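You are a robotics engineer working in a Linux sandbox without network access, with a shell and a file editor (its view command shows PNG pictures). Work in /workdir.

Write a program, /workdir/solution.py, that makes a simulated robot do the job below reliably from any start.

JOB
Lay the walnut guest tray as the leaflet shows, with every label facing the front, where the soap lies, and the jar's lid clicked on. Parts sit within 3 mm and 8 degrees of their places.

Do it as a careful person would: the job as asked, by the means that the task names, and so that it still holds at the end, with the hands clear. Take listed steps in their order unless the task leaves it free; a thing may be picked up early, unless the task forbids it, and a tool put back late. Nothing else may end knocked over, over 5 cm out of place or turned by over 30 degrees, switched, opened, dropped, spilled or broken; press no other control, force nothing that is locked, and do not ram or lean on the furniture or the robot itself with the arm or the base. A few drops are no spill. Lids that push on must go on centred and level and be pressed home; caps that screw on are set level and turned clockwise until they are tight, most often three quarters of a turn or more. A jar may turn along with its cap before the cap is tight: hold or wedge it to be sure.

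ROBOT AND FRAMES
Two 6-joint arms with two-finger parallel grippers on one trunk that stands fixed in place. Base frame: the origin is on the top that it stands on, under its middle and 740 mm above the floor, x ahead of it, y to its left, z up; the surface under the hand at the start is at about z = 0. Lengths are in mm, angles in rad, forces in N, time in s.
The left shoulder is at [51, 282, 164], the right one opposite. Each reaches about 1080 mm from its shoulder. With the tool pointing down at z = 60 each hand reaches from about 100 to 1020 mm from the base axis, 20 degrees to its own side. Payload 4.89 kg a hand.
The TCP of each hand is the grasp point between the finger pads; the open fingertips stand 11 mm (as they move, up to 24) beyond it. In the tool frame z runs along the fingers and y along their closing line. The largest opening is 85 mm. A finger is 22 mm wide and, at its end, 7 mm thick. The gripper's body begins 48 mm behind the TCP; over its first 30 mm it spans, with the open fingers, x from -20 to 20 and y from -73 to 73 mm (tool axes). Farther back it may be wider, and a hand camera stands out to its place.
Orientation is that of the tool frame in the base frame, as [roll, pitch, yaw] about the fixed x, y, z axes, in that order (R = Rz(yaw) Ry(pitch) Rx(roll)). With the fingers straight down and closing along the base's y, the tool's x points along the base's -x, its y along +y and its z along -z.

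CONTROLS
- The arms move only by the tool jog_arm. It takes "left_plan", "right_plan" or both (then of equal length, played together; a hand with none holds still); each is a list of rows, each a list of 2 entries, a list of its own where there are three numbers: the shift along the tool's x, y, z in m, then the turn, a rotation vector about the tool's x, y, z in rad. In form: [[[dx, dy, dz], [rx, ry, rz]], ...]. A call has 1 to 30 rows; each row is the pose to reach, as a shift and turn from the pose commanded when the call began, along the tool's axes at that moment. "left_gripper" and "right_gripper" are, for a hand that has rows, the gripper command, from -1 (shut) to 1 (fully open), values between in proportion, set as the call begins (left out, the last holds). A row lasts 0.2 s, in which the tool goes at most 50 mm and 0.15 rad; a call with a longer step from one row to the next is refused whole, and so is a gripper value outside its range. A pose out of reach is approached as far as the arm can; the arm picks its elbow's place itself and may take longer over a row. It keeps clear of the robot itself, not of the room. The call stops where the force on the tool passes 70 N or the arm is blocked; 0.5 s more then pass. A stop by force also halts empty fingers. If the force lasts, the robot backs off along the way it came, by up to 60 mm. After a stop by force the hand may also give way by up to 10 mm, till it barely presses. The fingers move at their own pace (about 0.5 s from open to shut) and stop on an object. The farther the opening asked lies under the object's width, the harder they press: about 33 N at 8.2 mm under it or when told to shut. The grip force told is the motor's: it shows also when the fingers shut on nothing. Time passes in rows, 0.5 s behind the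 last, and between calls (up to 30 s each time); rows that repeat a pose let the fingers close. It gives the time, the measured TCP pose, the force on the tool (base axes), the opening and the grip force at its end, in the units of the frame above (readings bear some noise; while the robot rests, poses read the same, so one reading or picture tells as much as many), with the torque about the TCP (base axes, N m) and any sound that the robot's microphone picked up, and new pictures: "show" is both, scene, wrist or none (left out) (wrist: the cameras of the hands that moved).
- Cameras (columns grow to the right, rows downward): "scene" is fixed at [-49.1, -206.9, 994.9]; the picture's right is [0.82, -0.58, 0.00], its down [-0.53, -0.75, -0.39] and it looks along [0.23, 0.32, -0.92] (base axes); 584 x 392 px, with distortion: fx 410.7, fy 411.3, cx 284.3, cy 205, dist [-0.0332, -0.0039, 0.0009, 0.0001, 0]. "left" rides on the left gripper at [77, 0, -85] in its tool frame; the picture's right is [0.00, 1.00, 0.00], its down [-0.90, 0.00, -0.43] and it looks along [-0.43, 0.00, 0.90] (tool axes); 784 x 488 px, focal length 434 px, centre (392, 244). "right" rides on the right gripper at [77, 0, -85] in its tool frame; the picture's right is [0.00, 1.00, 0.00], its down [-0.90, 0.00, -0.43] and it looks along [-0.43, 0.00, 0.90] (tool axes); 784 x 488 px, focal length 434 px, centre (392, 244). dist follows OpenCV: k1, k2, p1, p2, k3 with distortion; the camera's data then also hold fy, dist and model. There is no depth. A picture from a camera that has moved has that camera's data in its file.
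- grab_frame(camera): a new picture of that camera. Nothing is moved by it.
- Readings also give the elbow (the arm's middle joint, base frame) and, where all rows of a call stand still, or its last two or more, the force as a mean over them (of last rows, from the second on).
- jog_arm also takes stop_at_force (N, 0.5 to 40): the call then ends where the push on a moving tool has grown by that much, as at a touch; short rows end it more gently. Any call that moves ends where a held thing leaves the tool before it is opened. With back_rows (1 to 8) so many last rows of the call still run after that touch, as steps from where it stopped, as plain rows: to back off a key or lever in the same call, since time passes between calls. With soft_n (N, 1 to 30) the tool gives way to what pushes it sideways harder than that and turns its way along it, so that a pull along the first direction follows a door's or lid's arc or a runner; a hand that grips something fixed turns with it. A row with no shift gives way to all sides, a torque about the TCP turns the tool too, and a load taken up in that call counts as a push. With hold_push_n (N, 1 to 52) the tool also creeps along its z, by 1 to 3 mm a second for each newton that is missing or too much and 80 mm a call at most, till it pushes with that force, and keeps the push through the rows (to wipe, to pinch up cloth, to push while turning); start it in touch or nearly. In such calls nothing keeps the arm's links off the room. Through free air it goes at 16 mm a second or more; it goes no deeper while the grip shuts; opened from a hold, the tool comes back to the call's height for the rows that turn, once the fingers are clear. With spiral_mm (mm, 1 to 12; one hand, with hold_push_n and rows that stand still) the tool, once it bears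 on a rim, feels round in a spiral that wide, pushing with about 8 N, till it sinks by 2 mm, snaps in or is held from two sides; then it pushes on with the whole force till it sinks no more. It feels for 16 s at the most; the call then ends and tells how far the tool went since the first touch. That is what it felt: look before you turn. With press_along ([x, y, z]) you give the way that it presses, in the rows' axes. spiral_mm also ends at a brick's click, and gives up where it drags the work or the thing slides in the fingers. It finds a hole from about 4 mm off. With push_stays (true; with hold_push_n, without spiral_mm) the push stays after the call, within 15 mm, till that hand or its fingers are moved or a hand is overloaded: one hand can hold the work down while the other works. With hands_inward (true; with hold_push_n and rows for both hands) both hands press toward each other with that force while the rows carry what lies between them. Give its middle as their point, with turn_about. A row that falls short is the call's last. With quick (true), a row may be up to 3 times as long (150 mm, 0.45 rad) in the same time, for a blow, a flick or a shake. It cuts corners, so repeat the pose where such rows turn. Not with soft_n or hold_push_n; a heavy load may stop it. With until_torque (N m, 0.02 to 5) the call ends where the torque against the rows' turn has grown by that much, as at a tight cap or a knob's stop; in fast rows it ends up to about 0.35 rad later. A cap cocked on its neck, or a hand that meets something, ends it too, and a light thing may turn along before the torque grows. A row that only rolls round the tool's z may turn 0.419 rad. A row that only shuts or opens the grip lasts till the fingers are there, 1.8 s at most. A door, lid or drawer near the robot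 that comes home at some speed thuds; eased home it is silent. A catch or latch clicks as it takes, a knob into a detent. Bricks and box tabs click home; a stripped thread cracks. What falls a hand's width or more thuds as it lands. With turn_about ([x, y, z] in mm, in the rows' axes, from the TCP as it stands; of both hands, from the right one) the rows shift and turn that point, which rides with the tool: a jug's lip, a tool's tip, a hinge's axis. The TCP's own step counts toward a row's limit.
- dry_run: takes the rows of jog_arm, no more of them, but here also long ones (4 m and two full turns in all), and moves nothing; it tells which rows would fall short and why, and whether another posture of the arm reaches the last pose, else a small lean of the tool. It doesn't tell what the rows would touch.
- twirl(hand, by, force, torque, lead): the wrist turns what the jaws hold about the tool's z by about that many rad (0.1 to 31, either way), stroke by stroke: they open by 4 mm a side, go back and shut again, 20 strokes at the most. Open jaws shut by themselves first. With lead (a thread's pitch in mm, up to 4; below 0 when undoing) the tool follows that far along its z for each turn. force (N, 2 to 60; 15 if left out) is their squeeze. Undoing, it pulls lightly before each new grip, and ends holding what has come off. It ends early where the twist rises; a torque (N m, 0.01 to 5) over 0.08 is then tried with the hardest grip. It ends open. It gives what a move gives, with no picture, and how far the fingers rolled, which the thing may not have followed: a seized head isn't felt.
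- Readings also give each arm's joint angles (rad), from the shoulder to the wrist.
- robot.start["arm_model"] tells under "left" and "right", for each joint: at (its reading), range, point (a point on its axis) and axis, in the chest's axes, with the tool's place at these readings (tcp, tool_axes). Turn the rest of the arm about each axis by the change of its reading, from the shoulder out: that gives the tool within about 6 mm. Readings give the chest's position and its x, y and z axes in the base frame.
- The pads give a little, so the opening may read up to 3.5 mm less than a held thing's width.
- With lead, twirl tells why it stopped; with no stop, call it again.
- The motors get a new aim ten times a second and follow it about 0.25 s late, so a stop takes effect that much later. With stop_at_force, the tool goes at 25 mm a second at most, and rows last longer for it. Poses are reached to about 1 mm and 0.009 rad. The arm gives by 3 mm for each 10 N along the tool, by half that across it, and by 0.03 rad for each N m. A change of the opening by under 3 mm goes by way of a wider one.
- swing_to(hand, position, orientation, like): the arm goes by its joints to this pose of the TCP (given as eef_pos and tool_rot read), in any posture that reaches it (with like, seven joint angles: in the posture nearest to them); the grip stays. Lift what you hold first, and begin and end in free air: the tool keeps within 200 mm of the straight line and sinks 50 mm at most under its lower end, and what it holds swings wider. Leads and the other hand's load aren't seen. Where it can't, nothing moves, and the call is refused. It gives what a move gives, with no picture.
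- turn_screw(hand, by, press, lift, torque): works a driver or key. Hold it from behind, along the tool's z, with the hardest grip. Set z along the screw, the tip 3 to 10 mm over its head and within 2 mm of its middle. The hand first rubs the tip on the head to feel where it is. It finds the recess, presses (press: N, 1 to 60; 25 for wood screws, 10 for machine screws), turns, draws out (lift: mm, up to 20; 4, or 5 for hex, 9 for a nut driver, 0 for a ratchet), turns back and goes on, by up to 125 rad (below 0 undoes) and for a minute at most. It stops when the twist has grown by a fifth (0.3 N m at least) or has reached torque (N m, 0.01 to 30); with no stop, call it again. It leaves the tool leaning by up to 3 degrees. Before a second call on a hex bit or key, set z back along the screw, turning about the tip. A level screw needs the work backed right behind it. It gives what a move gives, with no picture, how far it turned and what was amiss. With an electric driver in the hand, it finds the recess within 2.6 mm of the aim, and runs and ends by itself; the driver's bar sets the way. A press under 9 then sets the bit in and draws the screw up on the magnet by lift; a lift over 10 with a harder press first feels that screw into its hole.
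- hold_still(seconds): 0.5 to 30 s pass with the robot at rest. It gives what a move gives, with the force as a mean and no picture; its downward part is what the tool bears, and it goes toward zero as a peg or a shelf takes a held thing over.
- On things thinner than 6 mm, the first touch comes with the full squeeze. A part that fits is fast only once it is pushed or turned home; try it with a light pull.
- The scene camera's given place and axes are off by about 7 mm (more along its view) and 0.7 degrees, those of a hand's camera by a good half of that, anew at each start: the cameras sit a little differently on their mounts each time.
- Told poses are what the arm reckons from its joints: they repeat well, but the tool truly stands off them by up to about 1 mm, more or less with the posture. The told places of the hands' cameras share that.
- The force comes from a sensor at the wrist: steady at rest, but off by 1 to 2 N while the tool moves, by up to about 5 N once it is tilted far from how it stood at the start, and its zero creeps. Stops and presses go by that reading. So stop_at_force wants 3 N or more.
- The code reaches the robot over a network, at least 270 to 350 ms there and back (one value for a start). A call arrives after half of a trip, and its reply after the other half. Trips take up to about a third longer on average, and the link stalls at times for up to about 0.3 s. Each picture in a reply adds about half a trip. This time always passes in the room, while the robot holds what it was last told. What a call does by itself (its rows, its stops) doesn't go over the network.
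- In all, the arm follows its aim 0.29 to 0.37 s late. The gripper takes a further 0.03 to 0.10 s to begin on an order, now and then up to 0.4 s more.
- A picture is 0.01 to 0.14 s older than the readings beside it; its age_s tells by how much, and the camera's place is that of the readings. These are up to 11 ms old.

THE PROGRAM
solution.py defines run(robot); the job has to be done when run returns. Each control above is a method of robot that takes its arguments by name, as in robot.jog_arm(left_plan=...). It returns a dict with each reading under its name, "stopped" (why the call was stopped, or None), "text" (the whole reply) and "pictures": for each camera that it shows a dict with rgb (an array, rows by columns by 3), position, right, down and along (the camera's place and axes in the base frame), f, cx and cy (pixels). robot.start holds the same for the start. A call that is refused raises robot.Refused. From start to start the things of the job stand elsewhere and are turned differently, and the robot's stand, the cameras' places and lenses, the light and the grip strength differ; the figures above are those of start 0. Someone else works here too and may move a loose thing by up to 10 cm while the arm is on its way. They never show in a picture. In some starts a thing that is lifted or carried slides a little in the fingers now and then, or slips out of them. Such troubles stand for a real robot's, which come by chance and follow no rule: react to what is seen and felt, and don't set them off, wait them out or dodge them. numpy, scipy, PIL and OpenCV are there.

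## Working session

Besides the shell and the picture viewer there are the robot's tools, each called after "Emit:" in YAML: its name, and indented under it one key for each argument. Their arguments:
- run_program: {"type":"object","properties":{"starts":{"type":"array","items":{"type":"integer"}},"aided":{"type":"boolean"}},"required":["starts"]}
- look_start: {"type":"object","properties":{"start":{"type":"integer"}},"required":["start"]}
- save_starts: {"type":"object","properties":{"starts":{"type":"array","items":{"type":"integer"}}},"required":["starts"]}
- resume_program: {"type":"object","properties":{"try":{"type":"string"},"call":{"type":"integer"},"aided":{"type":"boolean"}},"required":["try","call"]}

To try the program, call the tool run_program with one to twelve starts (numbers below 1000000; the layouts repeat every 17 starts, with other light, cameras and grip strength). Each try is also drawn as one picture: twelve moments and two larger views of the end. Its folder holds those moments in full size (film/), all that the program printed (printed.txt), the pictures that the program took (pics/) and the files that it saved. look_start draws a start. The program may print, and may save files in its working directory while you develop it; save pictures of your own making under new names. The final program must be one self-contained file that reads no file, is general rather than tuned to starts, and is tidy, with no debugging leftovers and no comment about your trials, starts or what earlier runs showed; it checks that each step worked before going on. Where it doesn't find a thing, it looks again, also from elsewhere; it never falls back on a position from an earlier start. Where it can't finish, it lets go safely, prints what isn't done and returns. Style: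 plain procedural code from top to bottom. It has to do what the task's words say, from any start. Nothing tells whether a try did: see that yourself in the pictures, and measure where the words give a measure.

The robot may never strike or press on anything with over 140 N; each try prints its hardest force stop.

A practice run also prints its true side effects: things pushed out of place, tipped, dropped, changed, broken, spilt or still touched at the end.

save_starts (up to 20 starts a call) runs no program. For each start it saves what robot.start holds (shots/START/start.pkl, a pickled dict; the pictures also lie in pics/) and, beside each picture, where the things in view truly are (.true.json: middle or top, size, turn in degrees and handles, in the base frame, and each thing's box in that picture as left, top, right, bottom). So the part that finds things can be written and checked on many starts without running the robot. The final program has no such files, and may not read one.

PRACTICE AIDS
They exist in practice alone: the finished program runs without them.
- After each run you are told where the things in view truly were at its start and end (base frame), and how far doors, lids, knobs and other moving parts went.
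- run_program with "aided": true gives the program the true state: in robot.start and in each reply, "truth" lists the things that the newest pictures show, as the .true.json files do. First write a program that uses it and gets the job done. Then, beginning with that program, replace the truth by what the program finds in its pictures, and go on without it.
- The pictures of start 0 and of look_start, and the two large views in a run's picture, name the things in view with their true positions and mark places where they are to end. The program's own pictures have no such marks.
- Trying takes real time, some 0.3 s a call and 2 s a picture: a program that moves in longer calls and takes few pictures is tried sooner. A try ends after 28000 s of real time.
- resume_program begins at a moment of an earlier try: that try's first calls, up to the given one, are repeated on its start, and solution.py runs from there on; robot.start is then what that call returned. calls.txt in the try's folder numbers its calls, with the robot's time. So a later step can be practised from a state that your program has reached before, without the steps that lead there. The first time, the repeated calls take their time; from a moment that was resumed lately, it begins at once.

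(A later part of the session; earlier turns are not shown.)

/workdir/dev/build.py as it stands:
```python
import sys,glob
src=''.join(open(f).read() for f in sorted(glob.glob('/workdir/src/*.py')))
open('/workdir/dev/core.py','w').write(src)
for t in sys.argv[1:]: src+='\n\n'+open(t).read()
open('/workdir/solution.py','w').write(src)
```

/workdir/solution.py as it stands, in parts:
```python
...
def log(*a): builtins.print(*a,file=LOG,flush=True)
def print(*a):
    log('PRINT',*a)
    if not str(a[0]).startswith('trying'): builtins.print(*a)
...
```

```bash
cd /workdir; cat src/e_find.py
```

```text
# ---------------------------------------------------------------------------------- finding things

SIGHT_RANGE = 720.0
SEEN_FROM_A_HAND = 22.0
FAR_SLIDE = 10.0
EDGES_IF_FAINT = 0.66
FLAT_BONUS = 0.08
SEARCH_STEP = dict.fromkeys(PARTS, 4.0) | {"tray": 12.0, "supply": 12.0, "leaflet": 16.0}
LOOKS_THE_SAME = {"lotion": 4, "rinse": 4, "tray": 1, "leaflet": 1, "jar": 0, "lid": 0}
FEATURES_NEEDED = dict.fromkeys(THINGS, (0.8, 0.25)) | {
    "leaflet": (0.7, 0.55), "tray": (0.85, 0.4), "supply": (0.75, 0.45), "lotion": (0.75, 0.3), "jar": (0.65, 0.5)}


def is_round(name):
    return LOOKS_THE_SAME.get(name) == 0


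def middle_of(name, frame):
    return apply(frame, DRAWINGS[name][0][0].mean(0))


def turn_step(name):
    """The turn that moves a thing's far corners by about a search step."""
    return 0.25 if name in PARTS else 1.5 * SEARCH_STEP[name] / np.linalg.norm(DRAWINGS[name][0][0][:, :2], axis=1).max()


def sweep(view, name, frame, shifts, depths, blur):
    """How well a view shows a thing at `frame` moved by each of the shifts, give or take `blur` mm."""
    points, outward, colours = outline(view, name, frame, 80 if name in PARTS else 140)
    if len(points) == 0:
        return np.zeros(len(shifts))
    across = project(view, points + outward)[0] - project(view, points)[0]
    across = across * blur + unit(across) * 1.2
    pixels, depth = project(view, points + shifts[:, None])
    limit = np.subtract(view["size"], 1)
    inner, outer = (np.clip(pixels + side * across + 0.5, 0, limit).astype(int) @ (1, view["size"][0]) for side in (-1, 1))
    column, row = np.moveaxis(np.clip(pixels / 4 + 0.5, 0, limit // 4).astype(int), -1, 0)
    seen = trust(view, outward) * (depth > 20) * (depth < depths[row, column] + 3)
    signal, matches = view["signal"].reshape(-1, 3), view["matches"].reshape(len(COLOUR_INDEX), -1)
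    first, second = signal[inner], signal[outer]
    hollow = OUTWARD_RISE[colours] > 0
    contrast = np.where(hollow, (second - first)[..., 0], np.linalg.norm(first - second, axis=-1))
    contrast /= (first[..., 0] + second[..., 0]) / 2 + 25
    merit = (1 + 2 * hollow) * contrast / (np.abs(contrast) + 0.12) + matches[colours, inner] - 0.8 * matches[colours, outer]
    return (seen * merit).sum(1) / (0.6 * seen.sum(1) + 0.4 * trust(view, outward).sum())


def home_in(view, name, frame, depths, reach):
    """The best pose of a thing that may have moved on the level by `reach` mm and turned a little."""
    round_and_upright = is_round(name) and abs(frame[2, 2]) > 0.99
    while reach > 1.5:
        step = reach / 3
        shifts = np.pad(np.mgrid[-3:4, -3:4].reshape(2, -1).T * step, ((0, 0), (0, 1)))
        turns = np.array([0] if round_and_upright else [0, -1, 1, -2, 2]) * turn_step(name) * step / SEARCH_STEP[name]
        middle = pose(middle_of(name, frame))
        frames = middle @ pose(yaw=turns) @ inverse(middle) @ frame
        scores = np.array([sweep(view, name, turned, shifts, depths, 0.6 * step) for turned in frames])
        turn, shift = np.unravel_index(np.argmax(scores - 1e-3 * np.linalg.norm(shifts, axis=1) / step), scores.shape)
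        frame, reach = pose(shifts[shift]) @ frames[turn], step
    return frame


def ground(cell, name, spots):
    """The heights on which a thing would rest at these spots."""
    heights = np.zeros(len(spots))
    for base, half, height in (("supply", SUPPLY_HALF, SUPPLY_FLOOR), ("tray", TRAY_BLOCK[:2], TRAY_TOP)):
        if name in PARTS and base in cell["poses"]:
            heights[(np.abs(apply(inverse(cell["poses"][base]), spots)[:, :2]) < half).all(1)] = height
    return heights


def lying_ways(name):
    """The ways in which a part may lie after a fall, as (turn, how many headings look the same)."""
    if is_round(name):
        return [(pose(pitch=np.pi / 2), 1), (pose(roll=np.pi), 0)]
    if name in LOOKS_THE_SAME:
        return [(pose(pitch=np.pi / 2), 1)]
    return [(pose(pitch=np.pi / 2), 2), (pose(roll=np.pi / 2), 2)]


def grounded(name, turn):
    """A turned part with its middle over the origin and its lowest point on the ground."""
    corners = apply(turn, hull_points(name))
    return pose(-np.r_[middle_of(name, turn)[:2], corners[:, 2].min()]) @ turn


def rests(name, toppled):
    """The ways in which a thing may stand or lie on a level top, as far as its outline tells them apart."""
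    ways = [(np.eye(4), LOOKS_THE_SAME.get(name, 2))]
    for turn, sides in [(grounded(name, turn), sides) for turn, sides in lying_ways(name)] if toppled else ways:
        period = 2 * np.pi / max(sides, 1)
        for yaw in np.linspace(0, period, int(period / turn_step(name)) + 1 if sides else 1, endpoint=False):
            yield pose(yaw=yaw) @ turn


def proposals(cell, view, name, depths, toppled=False):
    """The most promising poses of a thing anywhere on the counter."""
    step, eye = SEARCH_STEP[name], camera_of(view)[:3, 3]
    nearest = 0 if name in ("tray", "supply") else -300
    spots = np.pad(np.mgrid[nearest:620:step, -620:620:step].reshape(2, -1).T, ((0, 0), (0, 1)))
    spots[:, 2] = ground(cell, name, spots)
    spots = spots[np.linalg.norm(spots - eye, axis=1) < (SIGHT_RANGE if name in PARTS and view["camera"] in HANDS else 2000)]
    patches = [(corners.mean(0), cv2.distanceTransform(np.uint8(view["matches"][COLOUR_INDEX[colour]] < 0.6), cv2.DIST_L2, 3))
               for corners, colour, _ in DRAWINGS[name] if colour in COLOURS]
    found = []
    for rest in rests(name, toppled):
        chosen = spots
        for middle, gaps in patches:
            pixels, depth = project(view, chosen + apply(rest, middle))
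            column, row = np.clip(pixels, 0, np.subtract(view["size"], 1)).astype(int).T
            gap = (gaps[row, column] + np.linalg.norm(pixels - np.c_[column, row], axis=1)) * depth / view["focal"][0]
            near, hidden = gap < 3.5 * step, depth > depths[row // 4, column // 4]
            chosen = chosen[(depth > 20) & (near & ~hidden if name in PARTS else near | hidden & (middle is not patches[0][0]))]
        tiles = chosen[:, :2] // (16 * step) @ (1, 1000)
        for tile in np.unique(tiles):
            centre = chosen[tiles == tile].mean(0)
            scores = sweep(view, name, pose(centre) @ rest, chosen[tiles == tile] - centre, depths, 0.7 * step)
            found.append((scores.max(), pose(chosen[tiles == tile][scores.argmax()]) @ rest))
    best = []
    for score, frame in sorted(found, key=lambda entry: -entry[0]):
        if len(best) < 4 and score > 0.25 and all(np.abs(change_of(inverse(frame) @ other) / np.repeat(
                [step, turn_step(name)], 3)).max() > 2.5 for other in best):
            best.append(frame)
    return best


def doubt_from(cell, view, name, frame):
    """How far off (mm) this view may place a thing: the more so, the farther away and the lower the camera is."""
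    ray = camera_of(view)[:3, 3] - middle_of(name, frame)
    return cell["errors"][view["camera"]] * np.linalg.norm(ray) / np.sqrt(max(unit(ray)[2], 0.2))


def flattened(name, before, after):
    """The second pose with the height and the lean of the first."""
    start, end = middle_of(name, before), middle_of(name, after)
    return pose((*end[:2], start[2]), yaw_of(after @ inverse(before))) @ pose(-start) @ before


def features_needed(cell, view, name):
    """On what share of a thing's outline a view has to show an edge, and on what share its colour."""
    edges, colour = FEATURES_NEEDED[name]
    if name in cell["fallen"]:
        return EDGES_IF_FAINT, colour / 3
    return EDGES_IF_FAINT if name == "lotion" and view["camera"] == "scene" else edges, colour


def refine(cell, view, name, frame, depths, reach):
    """A thing's pose near `frame`, and what the view shows of it there."""
    hiders, doubt = things(cell, [name]), doubt_from(cell, view, name, frame)
    height, lean = (6, 0.15) if name in cell["fallen"] and name not in cell["poses"] else (doubt / 2, doubt / 1000)
    least_edges, least_colour = features_needed(cell, view, name)
    start = home_in(view, name, frame, depths, reach)
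    size = np.linalg.norm(np.ptp(project(view, apply(start, DRAWINGS[name][0][0]))[0], axis=0))
    reaches = np.geomspace(np.clip(cell["errors"][view["camera"]] * size, 4, 12), 1.5, 6)
    fitted = fit([view], name, start, hiders, (6, 6, height, lean, lean, 0.2), None, reaches)
    seen, edges, colour = judge(view, name, fitted, hiders)
    return dict(frame=flattened(name, frame, fitted), fitted=fitted, seen=seen, merit=edges + 0.3 * (colour + seen),
                shown=seen > 0.4 and edges > least_edges and colour > least_colour,
                tracked=seen > 0.6 and edges > (EDGES_IF_FAINT if name in PARTS and colour > 0.6 else 0.9),
                missing=edges < least_edges - 0.25 or (edges < 0.9 and colour < least_colour / 3))


def has_room(cell, name, frame):
    """Whether a thing could be at this pose, as nothing else is there."""
    robot = MAST + PEDESTALS["left"] + PEDESTALS["right"]
    if name == "leaflet":
        footprint = np.mgrid[-180:181:30, -60:61:30, 10:11].reshape(3, -1).T
        return distance(apply(frame, footprint), things(cell, [*PARTS, name]) + robot).min() > -5
    return name not in PARTS or distance(middle_of(name, frame), things(cell, [name, "tray", "supply"]) + robot) > -2


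def find(cell, view, name, depths):
    """The best sighting of an upright thing anywhere in the view, or None."""
    sightings = [refine(cell, view, name, frame, depths, 1.2 * SEARCH_STEP[name]) for frame in proposals(cell, view, name, depths)]
    return max((sighting for sighting in sightings if sighting["shown"] and has_room(cell, name, sighting["frame"])),
               key=lambda sighting: sighting["merit"], default=None)


def note_hints(cell, view, name, depths):
    """Note where the view shows something like a fallen part, and how promising each such hint is."""
    frames = proposals(cell, view, name, depths) + proposals(cell, view, name, depths, True)
    frames += [place_of(cell, name)] if ("jar" if name == "lid" else "tray") in cell["poses"] else []
    for frame in frames:
        sighting = refine(cell, view, name, frame, depths, 1.2 * SEARCH_STEP[name])
        if sighting["seen"] > 0.4 and has_room(cell, name, frame):
            away = np.linalg.norm(frame[:2, 3] - cell["last seen"].get(name, frame)[:2, 3])
            promise = sighting["merit"] + sweep(view, name, frame, np.zeros((1, 3)), depths, 2.8)[0] - away / 1000
            cell["hints"][name].append((promise, frame))


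def attitudes(name):
    """Turns spread evenly over all those that a part's outline tells apart."""
    sides = LOOKS_THE_SAME.get(name, 2)
    index = np.arange(80 if name in LOOKS_THE_SAME else 40)
    spins = pose(yaw=np.arange(16 // sides if sides else 1) * np.pi / 8)
    return (pose(yaw=2.4 * index, pitch=np.arccos(1 - (index + 0.5) / 40))[:, None] @ spins).reshape(-1, 4, 4)


def cube(count):
    """The whole-numbered points of a cube that reaches this far from the origin."""
    return np.array(list(itertools.product(range(-count, count + 1), repeat=3)))


def best_attitude(cell, views, name, middle):
    """The pose near `middle`, turned any way, that best matches the views, and its lead over the same pose end for end."""
    hiders, centred = things(cell, [name]), pose(-middle_of(name, np.eye(4)))
    depths = [depth_picture(view, view["blockers"] + hiders) for view in views]

    def scores(frame, shifts, blur):
        return np.mean([sweep(view, name, frame, shifts, depth, blur) for view, depth in zip(views, depths)], axis=0)

    def ranked(frames, shifts, blur):
        table = np.array([scores(frame @ centred, shifts, blur) for frame in frames])
        return [pose(shifts[table[k].argmax()]) @ frames[k] for k in np.argsort(-table.max(1))]

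    def rated(frame, spread, bonus):
        frame = fit(views, name, frame, hiders, spread, None, (6, 5, 4, 3, 2, 2, 1.5))
        edges = np.mean([judge(view, name, frame, hiders)[1] for view in views])
        return edges + scores(frame, np.zeros((1, 3)), 1.0)[0] / 2 + bonus, frame

    def polished(frame):
        for step in (3.5, 2.0):
            frame = ranked([frame @ nudge(np.r_[0, 0, 0, turn * step / 20]) for turn in cube(1)], cube(1) * step, 0.7 * step)[0]
        return rated(frame @ centred, (8, 8, 8, 0.3, 0.3, 0.3), 0.0)

    flat = [(pose(yaw=ROUND_TURNS) @ turn, 1) for turn, _ in [(np.eye(4), 0)] + lying_ways(name)]
    found = [polished(frame) for turns, count in [(attitudes(name), 7)] + flat
             for frame in ranked(pose(middle) @ turns, cube(3) * 6.0, 4.2)[:count]]
    found += [polished(frame @ inverse(centred) @ DOWN) for _, frame in found]
    found += [rated(levelled(cell, name, frame), (8, 8, 0.02, 1e-4, 1e-4, 0.3), FLAT_BONUS) for _, frame in found]
    rating, best = max(found, key=lambda entry: entry[0])
    return best, rating - max((other for other, frame in found if frame[:3, 2] @ best[:3, 2] < 0), default=0)


def levelled(cell, name, frame):
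    """A part's pose laid flat on the ground, on the side that is nearest to it."""
    middle, up = pose(middle_of(name, frame)), frame[2, :3]
    faces = np.array([unit(up * (1, 1, 0)), (0, 0, np.sign(up[2]))]) if is_round(name) else np.diag(np.sign(up))
    turn = Rotation.align_vectors([(0, 0, 1)], [frame[:3, :3] @ faces[np.argmax(faces @ up)]])[0].as_rotvec()
    frame = middle @ nudge(np.r_[0, 0, 0, turn]) @ inverse(middle) @ frame
    return raised(frame, step_to_ground(cell, name, frame))


def gap_between(name, first, second):
    """How far the corners of a thing lie apart in two poses."""
    corners = DRAWINGS[name][0][0]
    return np.linalg.norm(apply(first, corners) - apply(second, corners), axis=1).max()


def set_pose(cell, name, frame, doubt):
    """Note a thing's pose; the parts laid in the guest tray go with it."""
    if name == "tray":
        for part in cell["placed"]:
            cell["poses"][part] = frame @ inverse(cell["poses"]["tray"]) @ cell["poses"][part]
    cell["poses"][name], cell["doubts"][name] = frame, doubt


def lose(cell, name, frame):
    """Note that a thing is no longer where it was last known to be; one that a hand came near may have fallen."""
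    if name in cell["examined"]:
        cell["fallen"].add(name)
    cell["poses"].pop(name, None)
    cell["examined"].discard(name)
    cell["placed"].discard(name)
    cell["last seen"][name], cell["hints"][name] = frame, []


def step_to_ground(cell, name, frame):
    """How far a part at this pose has to rise to rest on the ground under its middle."""
    lowest = min(apply(frame, corners)[:, 2].min() for corners, _, _ in DRAWINGS[name])
    return ground(cell, name, middle_of(name, frame)[None])[0] - lowest


def follow(cell, view, name, robot_depths):
    """Bring what is known of one thing up to date with a view."""
    if name in PARTS and name in cell["poses"] and name not in cell["examined"] | cell["fallen"]:
        step = step_to_ground(cell, name, cell["poses"][name])
        set_pose(cell, name, raised(cell["poses"][name], step), cell["doubts"][name] + abs(step))
    known = cell["poses"].get(name)
    expected = 1.0 if known is None else judge(view, name, known, things(cell, [name]))[0]
    if expected < 0.4:
        return
    depths = np.minimum(robot_depths, depth_picture(view, things(cell, [name])))
    if known is not None:
        doubt, near = cell["doubts"][name], doubt_from(cell, view, name, known)
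        sighting = refine(cell, view, name, known, depths, doubt + near + 3)
        if sighting["shown"] or sighting["tracked"]:
            view["shown"][name] = sighting
            fresh = near / sighting["seen"]
            if fresh < 1.3 * doubt or gap_between(name, known, sighting["frame"]) > 1.5 * (doubt + fresh):
                set_pose(cell, name, sighting["frame"], fresh)
        if not sighting["missing"] or expected < 0.6 or near > max(doubt, 9) or name == "leaflet":
            return
    sighting = None if name in cell["fallen"] else find(cell, view, name, depths)
    if sighting is not None:
        view["shown"][name] = sighting
        cell["examined"].discard(name)
        set_pose(cell, name, sighting["frame"], doubt_from(cell, view, name, sighting["frame"]) / sighting["seen"])
        return
    if known is not None and (name in PARTS or (name == "supply" and doubt > SEEN_FROM_A_HAND > near)):
        lose(cell, name, known)
    if name in cell["fallen"]:
        note_hints(cell, view, name, depths)


def follow_held(cell, view, hand):
    """Measure how the part that a hand holds has slid between the pads and, if that is far, how it has turned."""
    (name, in_hand), tool = cell["held"][hand], view["tool"]
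    between_fingers, hiders = view | {"blockers": [], "closing line": tool[:3, 1]}, things(cell, ["tray", "supply", "leaflet"])
    depths, level = depth_picture(between_fingers, hiders), tool @ pose(pitch=np.arctan2(-tool[2, 0], -tool[2, 2]))
    pads = pose((0, 0, tip_reach(held_width(cell, hand)) - PAD_MIDDLE))
    for turns, aside, limit in ((np.zeros(1), 3, FAR_SLIDE), (np.arange(-8, 9) / 10, 6, np.inf)):
        shifts = np.mgrid[-aside:aside + 0.1:1.0, -1.6:1.7:0.8, -3:30:1.0].reshape(3, -1).T
        starts, costs = tool @ pads @ pose(pitch=turns) @ inverse(pads) @ in_hand, np.abs(shifts) @ (0.02, 0, 0.004)
        shifts = shifts @ level[:3, :3].T
        scores = np.array([sweep(between_fingers, name, start, shifts, depths, 0.4) for start in starts]) - costs
        turn, shift = np.unravel_index(scores.argmax(), scores.shape)
        frame = fit([between_fingers], name, pose(shifts[shift]) @ starts[turn], hiders,
                    (0.3, 1, 1.5, 0.003, 0.008, 0.003), level, (5, 4, 3, 2.5, 2, 2))
        _, edges, colour = judge(between_fingers, name, frame, hiders)
        if edges > 0.45 and colour > 0.15 and gap_between(name, tool @ in_hand, frame) < limit:
            cell["held"][hand] = name, inverse(tool) @ frame
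            view["shown"][name] = dict(frame=frame)
            break
    view["blockers"] += [(*shape[:3], 1.5) for shape in solids_of(name, tool @ cell["held"][hand][1])]


def follow_tray(cell, view):
    """Correct the guest tray's pose from as much of it as a close view shows."""
    hiders, known = things(cell, ["tray"]), cell["poses"]["tray"]
    fitted = fit([view], "tray", known, hiders, (2, 2, 0.5, 0.001, 0.001, 0.02), None, (8, 6, 4, 3, 2, 2))
    tray = flattened("tray", known, fitted)
    if judge(view, "tray", tray, hiders)[1] > 0.6:
        set_pose(cell, "tray", tray, 1.5)


def calibrate_on_fingers(cell, view):
    """Find how a hand's camera sits on its mount from where its open fingers show, if they stand out clearly."""
    bare, camera, frame = view | {"blockers": []}, camera_of(view), view["tool"]
    for count, step in ((9, 2.0), (2, 0.7)):
        shifts = cube(count) * step * (0.6, 0.6, 1) @ camera[:3, :3].T
        frame = pose(shifts[sweep(bare, "fingers", frame, shifts, depth_picture(bare, []), step / 2).argmax()]) @ frame
    frame = fit([bare], "fingers", frame, [], (5, 5, 10, 0.008, 0.008, 0.008), camera)
    if judge(bare, "fingers", frame, [])[1] > 0.82:
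        view["mount"][:] = inverse(view["told"]) @ view["tool"] @ inverse(frame) @ camera
        cell["errors"][view["camera"]] = ON_FINGERS


def study(cell, view):
    """Bring what is known of all the things up to date with a view."""
    prepare(cell, view)
    if view["open"] and cell["errors"][view["camera"]] == UNCALIBRATED:
        calibrate_on_fingers(cell, view)
    for hand, held in cell["held"].items():
        if held and hand == view["camera"]:
            follow_held(cell, view, hand)
    robot_depths = depth_picture(view, view["blockers"])
    for name in THINGS:
        if name not in cell["placed"] and name not in [held[0] for held in cell["held"].values() if held]:
            follow(cell, view, name, robot_depths)
    return view


def look(cell, camera):
    return study(cell, snap(cell, camera))


def twins(name):
    """The turns that leave a labelled part's outline as it is."""
    if name in LOOKS_THE_SAME:
        return pose(yaw=np.arange(4) * np.pi / 2)
    middle = pose(middle_of(name, np.eye(4)))
    return middle @ pose(yaw=np.array([0, np.pi, 0, np.pi]), pitch=np.array([0, 0, np.pi, np.pi])) @ inverse(middle)


def label_in_sight(cell, view, name, frame):
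    """The points of a part's label that the view shows, and how good a look at the label that is."""
    half, bottom, top = PARTS[name]["label"]
    x, z = np.mgrid[2 - half:half - 2:7j, bottom + 2:top - 2:7j].reshape(2, -1)
    points = apply(frame, np.c_[x, np.full(len(x), -PARTS[name]["blocks"][0][1] - 0.5), z])
    facing = unit(camera_of(view)[:3, 3] - points.mean(0)) @ -frame[:3, 1]
    points = points[in_sight(view, points, things(cell, [name]))]
    return points, np.clip(facing / 0.2 - 1, 0, 1) * min(len(points) / 25, 1)


def print_upright(view, frame, hiders):
    """From 1, where the soap's label at this pose has its wide line of print above its narrow one, to -1."""
    z, x = np.mgrid[4:26.1:0.5, -20:20.1:0.5]
    face = apply(frame, np.dstack([x, np.full(x.shape, -PARTS["soap"]["blocks"][0][1]), z]))
    light = np.log(sample(view["signal"], project(view, face)[0])[..., 0] + 5)
    ink = cv2.morphologyEx(light, cv2.MORPH_BLACKHAT, np.ones((1, 49), np.uint8))
    bold, beyond_narrow = ink[(np.abs(x) < 4.5) & (np.abs(z - 15) < 5)].mean(), (np.abs(x) > 6) & (np.abs(x) < 9.5)
    if not 0.04 < bold < 0.4 or not in_sight(view, face[np.abs(x) < 12][::7], hiders).all():
        return 0.0
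    return np.clip(3 * (ink[beyond_narrow & (z > 21.5)].mean() - ink[beyond_narrow & (z < 8.5)].mean()) / bold, -1, 1)


def label_evidence(cell, views, name, frame):
    """From 1, where the views show the label at this pose, to -1, where they show a bare side."""
    total, weight = 0.0, 0.0
    for view in views:
        points, worth = label_in_sight(cell, view, name, frame)
        if worth > 0:
            column, row = project(view, points)[0].round().astype(int).T
            matches = view["matches"][:, row, column].mean(1)
            total += worth * (matches[COLOUR_INDEX["black" if name == "lotion" else "pale"]] - matches[COLOUR_INDEX[name]])
            if name == "soap" and name in cell["fallen"]:
                total += worth * print_upright(view, frame, things(cell, [name]))
            weight += worth
    return total / max(weight, 0.8)
```

```bash
cd /workdir; cat src/f_search.py src/g_plan.py
```

```text
# ---------------------------------------------------------------------------------- looking about


def counter_grid():
    x, y = np.mgrid[-130:480:25, -500:510:25].reshape(2, -1)
    points = np.c_[x, y, np.full(len(x), 25.0)]
    return points[distance(points, MAST + PEDESTALS["left"] + PEDESTALS["right"]) > 10]


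def covered(cell, view, points):
    """At which of these points a part would show in the view, up to its top."""
    hiders = things(cell, [name for name in THINGS if name != "leaflet"])
    near = np.linalg.norm(points - camera_of(view)[:3, 3], axis=1) < SIGHT_RANGE - 60
    return near & in_sight(view, points, hiders, 25) & in_sight(view, points * (1, 1, 0) + (0, 0, 75), hiders, 10)


def look_closely(cell, name, frame, headings, bonus):
    """A view of a part from near by and from none of the earlier headings, to which it adds its own; or None."""
    corners, hiders = apply(frame, hull_points(name)), things(cell, [name])

    def heading(view):
        return unit(camera_of(view)[:3, 3] - corners.mean(0))

    def worth(view):
        share = in_sight(view, corners, hiders, 20).mean()
        novelty = min([np.linalg.norm(heading(view) - earlier) for earlier in headings] + [0.7])
        return (share > 0.55) * (2 + 2 * share + 1.5 * novelty - doubt_from(cell, view, name, frame) + bonus(view))

    view = go_and_look(cell, [option for hand in calibrated_hands(cell) for option in viewpoints(
        cell, hand, corners.mean(0), (220, 280, 350, 440))], worth)
    headings += [heading(view)] if view else []
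    return view


def puzzle_out(cell, name, hint):
    """Find from several close views how a fallen part lies at a hint of it, if it is there."""
    views, headings, hiders = [], [], things(cell, [name])
    for _ in range(5):
        view = look_closely(cell, name, hint, headings, lambda view: 0.6 * (bool(views) and view["camera"] == views[0]["camera"]))
        views += [view] if view else []
        if len(views) >= 3:
            frame, lead = best_attitude(cell, views, name, middle_of(name, hint))
            shares = np.median([judge(view, name, fit([view], name, frame, hiders, (1, 1, 1, 0.01, 0.01, 0.01)), hiders)
                                for view in views], axis=0)
            if (shares < (0.4, *features_needed(cell, views[0], name))).any():
                return
            if lead > 0.06 or name not in LOOKS_THE_SAME:
                break
    if len(views) >= 3 and has_room(cell, name, frame):
        frames = frame @ twins(name) if "label" in PARTS[name] else frame[None]
        likeness = np.einsum("kij,ij->k", frames[:, :3, :3], cell["last seen"].get(name, np.eye(4))[:3, :3])
        set_pose(cell, name, frames[likeness.argmax()], 2.0)


def follow_hint(cell, name, least, tried):
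    """Go after the best hint of a fallen part, if it has this much promise and lies at none of the spots tried."""
    for promise, hint in sorted(cell["hints"][name], key=lambda entry: -entry[0]):
        if promise > least and all(np.linalg.norm(middle_of(name, hint) - spot) > 20 for spot in tried):
            tried.append(middle_of(name, hint))
            puzzle_out(cell, name, hint)
            return


def search(cell, names):
    """Look over the counter, first where they were last seen, until a hand's camera has shown these things."""
    points = counter_grid()
    weights = np.ones(len(points))
    for name in names:
        if name in cell["last seen"]:
            weights += 100 * np.exp(-(np.linalg.norm(points[:, :2] - cell["last seen"][name][:2, 3], axis=1) / 130) ** 2)
            cell["unseen"] = points[weights > 40]
    tried = {name: [] for name in names}
    for attempt in range(16):
        for name in names:
            if name in cell["fallen"] and name not in cell["poses"]:
                follow_hint(cell, name, 1.95 - 0.04 * attempt, tried[name])
        missing = [name for name in names if name not in cell["poses"]]
        vague = [name for name in names if name not in missing + ["leaflet"] and cell["doubts"][name] > SEEN_FROM_A_HAND]
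        if not missing and not (vague and attempt < 8):
            break
        if attempt == 10:
            cell["unseen"], cell["stops"] = points[:0], {}
        if attempt == 8:
            cell["fallen"].update(name for name in missing if name in PARTS)
        if "leaflet" in cell["poses"]:
            cell["floor"] = OVER_THINGS
        weights *= distance(points, things(cell, ["tray", "supply"])) > 0
        spots = np.vstack([points] + [middle_of(name, cell["poses"][name]) for name in vague])
        shares = np.r_[weights / weights.sum() * (4 if missing else 0), np.full(len(vague), 1.0)]
        options = overlooks(cell, "left") + overlooks(cell, "right")
        if attempt > 1:
            options += [option for hand in HANDS for option in viewpoints(
                cell, hand, spots[cell["random"].choice(len(spots), p=shares / shares.sum())], (380, 450))]
        view = go_and_look(cell, options, lambda view: shares[covered(cell, view, spots)].sum())
        if view is not None:
            weights[covered(cell, view, points)] *= 0.2
            cell["unseen"] = cell["unseen"][~covered(cell, view, cell["unseen"])]
    cell["unseen"] = points[:0]
    return all(name in cell["poses"] for name in names)


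def share_in_sight(cell, view, name, frame, border=4):
    return in_sight(view, outline(view, name, frame, 40)[0], things(cell, [name]), border).sum() / 40


def solve_mount(cell, views):
    """The mount of a camera and the pose of the guest tray with which all its views of that tray agree."""
    known, doubt, hiders = cell["poses"]["tray"], cell["doubts"]["tray"], things(cell, ["tray"])
    shift = 200 * cell["errors"][views[0]["camera"]]
    spread = np.array([doubt, doubt, 0.5, 0.001, 0.001, doubt / 100, shift, shift, shift, 0.012, 0.012, 0.012])
    change, prior = np.zeros(12), np.diag(4 / spread ** 2)
    seen = [fit([view], "tray", view["shown"]["tray"]["fitted"], hiders, (10, 10, 10, 0.03, 0.03, 0.1)) for view in views]
    terms = [edge_terms(view, "tray", frame, hiders, 1.5) for view, frame in zip(views, seen)]
    for _ in range(4):
        normal, right, misses = prior.copy(), -prior @ change, []
        for view, fitted, (points, gradients, _, weights) in zip(views, seen, terms):
            frame, camera = known @ nudge(change[:6]), camera_of(view) @ nudge(change[6:])
            apart = apply(camera @ inverse(camera_of(view)), points) - apply(frame @ inverse(fitted), points)
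            offsets = (apart * gradients).sum(1)
            rows = np.c_[by_change(frame, points, gradients), -by_change(camera, points, gradients)]
            normal += rows.T * weights @ rows / 8
            right += rows.T * weights @ offsets / 8
            misses.append(np.sqrt(np.average(offsets ** 2, weights=weights + 1e-9)))
        change += np.linalg.solve(normal, right)
    return views[0]["mount"] @ nudge(change[6:]), known @ nudge(change[:6]), np.array(misses)


def calibrate(cell, hand):
    """Find exactly how a hand's camera sits on its mount, from views of the guest tray with the hand turned differently."""
    views, headings = [], []

    def worth(view):
        tray, eye = cell["poses"]["tray"], camera_of(view)
        share = share_in_sight(cell, view, "tray", tray)
        novelty = min([np.linalg.norm(eye[:3, 0] - heading) for heading in headings] + [1.5])
        return (share > 0.55) * (2 + 2 * share + novelty - np.linalg.norm(eye[:3, 3] - tray[:3, 3]) / 300)

    for _ in range(10):
        options = viewpoints(cell, hand, middle_of("tray", cell["poses"]["tray"]), (200, 250, 310, 400))
        view = go_and_look(cell, options, worth)
        if view is None:
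            return
        headings.append(camera_of(view)[:3, 0])
        if "tray" in view["shown"]:
            views.append(view)
        if len(views) >= 4:
            mount, frame, misses = solve_mount(cell, views)
            if misses.max() < 1.5:
                cell["mounts"][hand][:], cell["errors"][hand] = mount, ON_TRAY
                set_pose(cell, "tray", flattened("tray", cell["poses"]["tray"], frame), 1.2)
                for view in views:
                    study(cell, view)
                return
            del views[misses.argmax()]
    cell["given up"].add(hand)


def calibrate_hands(cell):
    """Calibrate each hand's camera that still needs it and now can be."""
    for hand in sorted(HANDS, key=lambda hand: cell["poses"]["tray"][1, 3] * MIRROR[hand][1]):
        for _ in range(3):
            if cell["errors"][hand] == UNCALIBRATED and hand not in cell["given up"]:
                go_and_look(cell, overlooks(cell, hand), lambda view: 1 + cell["random"].random())
        if cell["errors"][hand] > ON_TRAY and hand not in cell["given up"]:
            calibrate(cell, hand)


def calibrated_hands(cell):
    return [hand for hand in HANDS if cell["errors"][hand] < UNCALIBRATED] or HANDS


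def overview(cell):
    """A look from the scene camera with the arms raised, which calibrates it once the guest tray's pose is sure."""
    for hand in HANDS:
        stand_upright(cell, hand)
    view = look(cell, "scene")
    if cell["errors"]["scene"] > SCENE_CALIBRATED and "tray" in view["shown"] and cell["doubts"]["tray"] < 3:
        cell["mounts"]["scene"][:], cell["errors"]["scene"] = solve_mount(cell, [view])[0], SCENE_CALIBRATED
        study(cell, view)


def sharpen(cell, name):
    """Look from a hand at a large thing, as long as its pose is in doubt."""
    for _ in range(2):
        if name in cell["poses"] and cell["doubts"][name] > 5:
            frame = cell["poses"][name]
            options = [option for hand in calibrated_hands(cell)
                       for option in overlooks(cell, hand) + viewpoints(cell, hand, middle_of(name, frame), (330, 450))]
            go_and_look(cell, options, lambda view: 6 * share_in_sight(cell, view, name, frame) - 3)


def label_odds(cell, views, name):
    """For each of a part's twin poses, the evidence that it is the true one."""
    frames = cell["poses"][name] @ twins(name)
    odds = np.array([label_evidence(cell, views, name, frame) for frame in frames])
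    return odds - (0.15 * (np.arange(4) > 0) if name in cell["fallen"] else 2 * (frames[:, 2, 2] < 0))


def examine(cell, name, taker):
    """Look at a part from close by, best with the hand that is to take it, until its pose and its label's side are certain."""
    views, headings, labelled = [], [], "label" in PARTS[name]
    for attempt in range(10):
        if name not in cell["poses"] and not search(cell, [name]):
            raise Trouble("the %s is nowhere to be seen" % name)
        frame = cell["poses"][name]
        views = [view for view in views if np.linalg.norm(
            middle_of(name, view["shown"][name]["frame"]) - middle_of(name, frame)) < 6]
        odds = label_odds(cell, views, name) if labelled else np.ones(1)
        second, first = np.sort(np.r_[-1, odds])[-2:]
        certain = first > max(0.5, second + 0.4) or second < -0.4 < first
        if len(views) >= 2 and (certain or attempt > 6):
            fitted = fit(views[-3:], name, frame, things(cell, [name]), (4, 4, 0.1, 0.002, 0.002, 0.1))
            set_pose(cell, name, flattened(name, frame, fitted), 1.0)
            if labelled:
                cell["poses"][name] = cell["poses"][name] @ twins(name)[label_odds(cell, views, name).argmax()]
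            cell["examined"].add(name)
            return
        unknown = [] if certain else [frame @ twin for twin, odd in zip(twins(name), odds) if odd > -0.4]
        view = look_closely(cell, name, frame, headings, lambda view: 0.6 * (view["camera"] == taker) + sum(
            label_in_sight(cell, view, name, side)[1] for side in unknown))
        if view is None:
            break
        if name in view["shown"]:
            views.append(view)
        elif len(headings) % 3 == 0 and len(views) < 2:
            cell["fallen"].add(name)
            lose(cell, name, frame)
    raise Trouble("the %s does not show clearly" % name)


# ---------------------------------------------------------------------------------- choosing grips

TILTS = (0.0, 0.3, -0.3, 0.55, -0.55, 0.8, -0.8)
TILTS_IF_LYING = TILTS + (1.05, -1.05, 1.3, -1.3, np.pi / 2, -np.pi / 2, 1.85, -1.85, 2.1, -2.1)
ON_ITS_SIDES = pose(pitch=np.array([1, -1, 0, 0]) * np.pi / 2, roll=np.array([0, 0, 1, -1]) * np.pi / 2)
FINGER_PLAY, WIDE_PLAY = 8.0, 13.0
GRIP_GAP = 1.5
SHALLOW_GRIP = 8.0
ROUND_TURNS = np.arange(24) * np.pi / 12


def place_of(cell, name):
    """Where a part belongs."""
    if name == "lid":
        return raised(cell["poses"]["jar"], JAR_HEIGHT - LID_PLUG)
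    return cell["poses"]["tray"] @ pose((*PARTS[name]["place"], POCKET_FLOOR))


def grips(name, frame):
    """The ways to hold a part that rests at `frame`: tool poses in its frame, widths, and (yaw, tilt, tips' height)."""
    half_x, half_y = PARTS[name]["blocks"][0][:2]
    yaws = ROUND_TURNS if is_round(name) else np.arange(4) * np.pi / 2
    tilts = TILTS if abs(frame[2, 2]) > 0.7 else TILTS_IF_LYING
    ways = np.array(list(itertools.product(yaws, tilts, PARTS[name]["grips"])))
    yaw, tilt, height = ways.T
    widths = 2 * np.where(np.abs(np.cos(yaw)) > 0.5, half_y, half_x)
    along, sideways = np.eye(3)[2], np.round(frame[2, :3]) * (1, 1, 0)
    pads = (height + 11 * np.abs(np.sin(tilt)) + PAD_MIDDLE * np.cos(tilt))[:, None] * along
    pads += sideways * max(19 - np.abs(sideways) @ (half_x, half_y, 0), 0)
    tools = pose(pads, yaw, tilt) @ DOWN @ pose((PAD_MIDDLE - tip_reach(widths))[:, None] * along)
    if frame[2, 2] < -0.7:
        tools = pose(along * PARTS[name]["blocks"][0][3]) @ DOWN @ tools
    return tools, widths, ways


def column(tools, name, frame):
    """Tool poses from a hover, in which a part that rested at `frame` clears all others, down to the grip."""
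    hover = HOVER - min(apply(frame, hull_points(name))[:, 2].min(), 12)
    return np.stack([raised(tools, height) for height in (hover, 65, 35, 15, 0)], -3)


def grip_gaps(cell, hand, name, frame, in_part, widths):
    """For grips of a part at `frame`, the least gap on the way down to each; -1 where there is no way."""
    tools = frame @ in_part
    joints, reachable = postures(hand, column(tools, name, frame), swing_range(cell, hand))
    joints, reachable = joints.reshape(len(tools), -1, 6), reachable.reshape(len(tools), -1).all(1)
    reachable &= (np.ptp(joints[..., 5], axis=1) < 1) & (tools[:, 2, 2] < -0.5)
    room, gaps = room_of(cell, [name]), np.full(len(tools), -1.0)
    for width in np.unique(widths[reachable]):
        chosen = reachable & (widths == width)
        around = clearance(hand, joints[chosen].reshape(-1, 6), width + FINGER_PLAY, room).reshape(chosen.sum(), -1)
        balls = hand_balls(width + FINGER_PLAY)
        own = distance(apply(tools[chosen], balls[:, :3]), solids_of(name, frame)) - balls[:, 3]
        closes = clearance(hand, joints[chosen, -1], width, room) > -0.5
        gaps[chosen] = np.where(closes & (own.min(1) > 2), (around - (8, 4, 2, 0, 0)).min(1), -1)
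    return gaps


def room_beside(cell, hand, name, table, index):
    """How much room the other arm can leave for one grip of a table."""
    if (hand, index) not in table["rooms"]:
        tools = column(table["frame"] @ table["grips"][index], name, table["frame"])
        options = stand_by(cell, hand, solve(hand, tools)[0], table["widths"][index] + FINGER_PLAY)
        table["rooms"][hand, index] = options[0][0] if options else 0
    return table["rooms"][hand, index]


def grip_table(cell, name, frame, taken_from=None):
    """The grips of a part at `frame`, with their gaps for each hand; those that have failed get none."""
    in_part, widths, ways = grips(name, frame if taken_from is None else taken_from)
    gaps = {hand: grip_gaps(cell, hand, name, frame, in_part, widths) for hand in HANDS}
    for hand, tool in cell["failed"].get(name, []):
        gaps[hand][np.abs((frame @ in_part - tool)[:, :3] * (1, 1, 1, 0.01)).max((1, 2)) < 0.2] = -1
    return dict(frame=frame, grips=in_part, widths=widths, ways=ways, gaps=gaps, rooms={})


def best_grip(cell, name, start, goal):
    """The best hand and grip to take a part from one pose to another, given as grip tables, or None."""
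    ways, may_turn = start["ways"], is_round(name) and start["frame"][2, 2] > 0.7 and start is not goal
    pairs = (ways[:, None, 1:] == ways[:, 1:]).all(2) if may_turn else np.eye(len(ways), dtype=bool)
    leans = [np.arccos(np.clip(-(table["frame"] @ table["grips"])[:, 2, 2], -1, 1)) for table in (start, goal)]
    costs = leans[0] ** 2 + leans[1] ** 2 + ways[:, 2] / 100 + 2 * (PARTS[name]["blocks"][0][3] - ways[:, 2] < SHALLOW_GRIP)
    options, plans = [], []
    for hand in HANDS:
        gaps = start["gaps"][hand], goal["gaps"][hand]
        for first, second in np.argwhere(pairs & (np.minimum.outer(*gaps) > GRIP_GAP)):
            cost = costs[first] + 3 / gaps[0][first] + 3 / gaps[1][second] + 40 * cell["errors"][hand]
            options.append((cost, hand, first, second))
    for cost, hand, first, second in sorted(options):
        if plans and cost > min(plan["cost"] for plan in plans):
            break
        room = room_beside(cell, hand, name, start, first)
        room = room and min(room, room_beside(cell, hand, name, goal, second))
        if room > 0:
            plans.append(dict(name=name, hand=hand, grip=start["grips"][first], width=start["widths"][first],
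                              cost=cost + 12 / room - 0.4))
    return min(plans, key=lambda plan: plan["cost"], default=None)


def free_spots(cell, name, turn=np.eye(4)):
    """Poses on the open counter between the things, where a part can be set down for a new grip."""
    x, y = np.mgrid[-60:400:15, -400:400:15].reshape(2, -1)
    spots = np.c_[x, y, np.full(len(x), 3.0)]
    counter = cv2.convexHull(np.array(cell["stood"], np.float32))
    spots = spots[[cv2.pointPolygonTest(counter, (float(x), float(y)), False) >= 0 for x, y, _ in spots]]
    solids = room_of(cell, [name]) + MAST + PEDESTALS["left"] + PEDESTALS["right"]
    low, high = distance(spots, solids, 70), distance(spots + (0, 0, 60), solids, 110)
    room = np.minimum(low + 40, high) * (low > np.linalg.norm(apply(turn, hull_points(name))[:, :2], axis=1).max() + 8)
    chosen = []
    for index in np.argsort(-room)[:np.count_nonzero(room)]:
        if all(np.linalg.norm(spots[index] - spot) > 45 for spot in chosen):
            chosen.append(spots[index])
    return [pose((*spot[:2], 0), yaw) @ turn for spot in chosen[:8] for yaw in np.arange(0, 2 * np.pi, np.pi / 3)]


def is_within_reach(cell, name):
    """Whether a part can be gripped both where it is and in its place."""
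    tables = (grip_table(cell, name, frame) for frame in (cell["poses"][name], place_of(cell, name)))
    return all(best_grip(cell, name, table, table) for table in tables)


def plans_to_spots(cell, start, name, turn=np.eye(4)):
    """Plans that take a part from the pose of a grip table to one free spot after another."""
    for spot in free_spots(cell, name, turn):
        plan = best_grip(cell, name, start, grip_table(cell, name, spot, start["frame"]))
        if plan:
            yield dict(plan, spot=spot)


def plan_move(cell, name):
    """A hand and grip that take a part to its place, or else to a spot from which another grip does better."""
    if not is_within_reach(cell, name):
        return None
    frame = cell["poses"][name]
    start, goal = grip_table(cell, name, frame), grip_table(cell, name, place_of(cell, name))
    direct = frame[2, 2] > 0.99 and best_grip(cell, name, start, goal)
    if direct and direct["cost"] < 2.4:
        return direct
    plans = [direct] if direct else []
    for first in plans_to_spots(cell, start, name):
        second = best_grip(cell, name, grip_table(cell, name, first["spot"]), goal)
        if second:
            plans.append(dict(first, cost=first["cost"] + second["cost"] + 0.3))
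        if len(plans) > 5:
            break
    if not plans and frame[2, 2] < 0.7:
        side = grounded(name, ON_ITS_SIDES[np.argmax(ON_ITS_SIDES[:, 2, :3] @ frame[2, :3])])
        plans = itertools.islice((plan for plan in plans_to_spots(cell, start, name, side)
                                  if any(plans_to_spots(cell, grip_table(cell, name, plan["spot"]), name))), 3)
    return min(plans, key=lambda plan: plan["cost"], default=None)


def supposing(cell, changes):
    """The cell as it would be with some parts elsewhere, or gone where their pose is None."""
    return cell | {"poses": {name: frame for name, frame in (cell["poses"] | changes).items() if frame is not None}}


def plan_clearing(cell, name):
    """A plan that sets aside one of the fewest loose parts that keep the hands from this one, or None."""
    loose = [part for part in PARTS if part != name and part in cell["poses"] and part not in cell["placed"]]
    for group in itertools.chain(*(itertools.combinations(loose, count) for count in (1, 2))):
        gone = dict.fromkeys(group)
        for part in group if is_within_reach(supposing(cell, gone), name) else ():
            for plan in plans_to_spots(cell, grip_table(cell, part, cell["poses"][part]), part):
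                if is_within_reach(supposing(cell, gone | {part: plan["spot"]}), name):
                    return plan
    return None
```

```bash
cd /workdir; python dev/build.py; wc solution.py; python -c "
import ast,sys
src=open('solution.py').read(); ast.parse(src)
import re
print([w for w in ('truth','pickle','open(','log(','TODO','start 0','debug') if w in src])
print(max(len(l) for l in src.split('\n')))
"; grep -n "#" solution.py | cut -c1-170; cp -r src tmp/src_039; tail -30 solution.py
```

```text
  2017  13147 103508 solution.py
['log(']
132
14:# ---------------------------------------------------------------------------------- the things
21:# A block is (half x, half y, bottom, top, corner radius) and a label (half width, bottom, top).  A part's
22:# pocket (half x, half y, corner radius) lies at its place in the tray; grips are heights of the fingertips.
42:# ---------------------------------------------------------------------------------- the robot
171:# ---------------------------------------------------------------------------------- the room
311:# ---------------------------------------------------------------------------------- moving
565:# ---------------------------------------------------------------------------------- cameras
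569:# A camera's error for each mm of range, by what it has been calibrated on.
706:# ---------------------------------------------------------------------------------- seeing edges and colours
708:# Colours against the counter's, as log(red / green) and log(blue / green): the middle, the spread, how the
709:# second goes with the first, and the range of log brightness.
722:# An edge without a colour may yet be known to be brighter or darker inside than outside.
897:# ---------------------------------------------------------------------------------- finding things
1309:# ---------------------------------------------------------------------------------- looking about
1539:# ---------------------------------------------------------------------------------- choosing grips
1708:# ---------------------------------------------------------------------------------- handling
            "mounts": {camera: np.eye(4) for camera in cameras}, "errors": dict.fromkeys(cameras, UNCALIBRATED),
            "tints": {camera: [] for camera in cameras}, "floor": LEAFLET_TOP + 20, "unseen": counter_grid(),
            "poses": {}, "doubts": {}, "last seen": {}, "failed": {}, "held": dict.fromkeys(HANDS),
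            "hints": {name: [] for name in PARTS}, "trails": {hand: [] for hand in HANDS}, "stops": {},
            "fallen": set(), "examined": set(), "placed": set(), "gripped anew": set(), "given up": set()}


def run(robot):
    cell, clicked = new_cell(robot), False
    try:
        for _ in range(3 if survey(cell) else 0):
            for name in PARTS:
                if name not in cell["placed"]:
                    lay(cell, name)
            if "lid" in cell["placed"] and not clicked:
                press_lid(cell)
                clicked = has_clicked(cell)
            hidden = {"jar"} if "lid" in cell["placed"] else set()
            confirm(cell, [name for name in PARTS if name in cell["placed"] - hidden])
            clicked &= "lid" in cell["placed"]
            if clicked and len(cell["placed"]) == len(PARTS):
                break
        for hand in HANDS:
            stand_upright(cell, hand)
    except (Trouble, robot.Refused) as trouble:
        print("stopping:", trouble)
        recover(cell)
    undone = ["the %s is not in its place" % name for name in PARTS if name not in cell["placed"]]
    undone += [] if clicked else ["the lid is not clicked on"]
    print("Not done: " + "; ".join(undone) if undone else "The guest tray is laid.")
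```

```bash
cd /workdir; timeout 500 python dev/sim.py "[1, 0]" 2>&1 | tail -12 | cut -c1-200
```

```text
1 ok calls 304 views 71 cpu 58 lo:r0.9*2 ri:r0.8*2 de:l0.8*2 sh:l0.8*2 so:r2.4s*2 so:l1.2 ja:r0.8*2 li:r1.6*2 | 
0 ok calls 305 views 68 cpu 59 lo:r0.8*2 ri:r0.8*2 de:r0.9*2 sh:l0.8*2 so:r2.4s*2 so:l1.2 ja:r0.8*2 li:l1.6*2 | 
```

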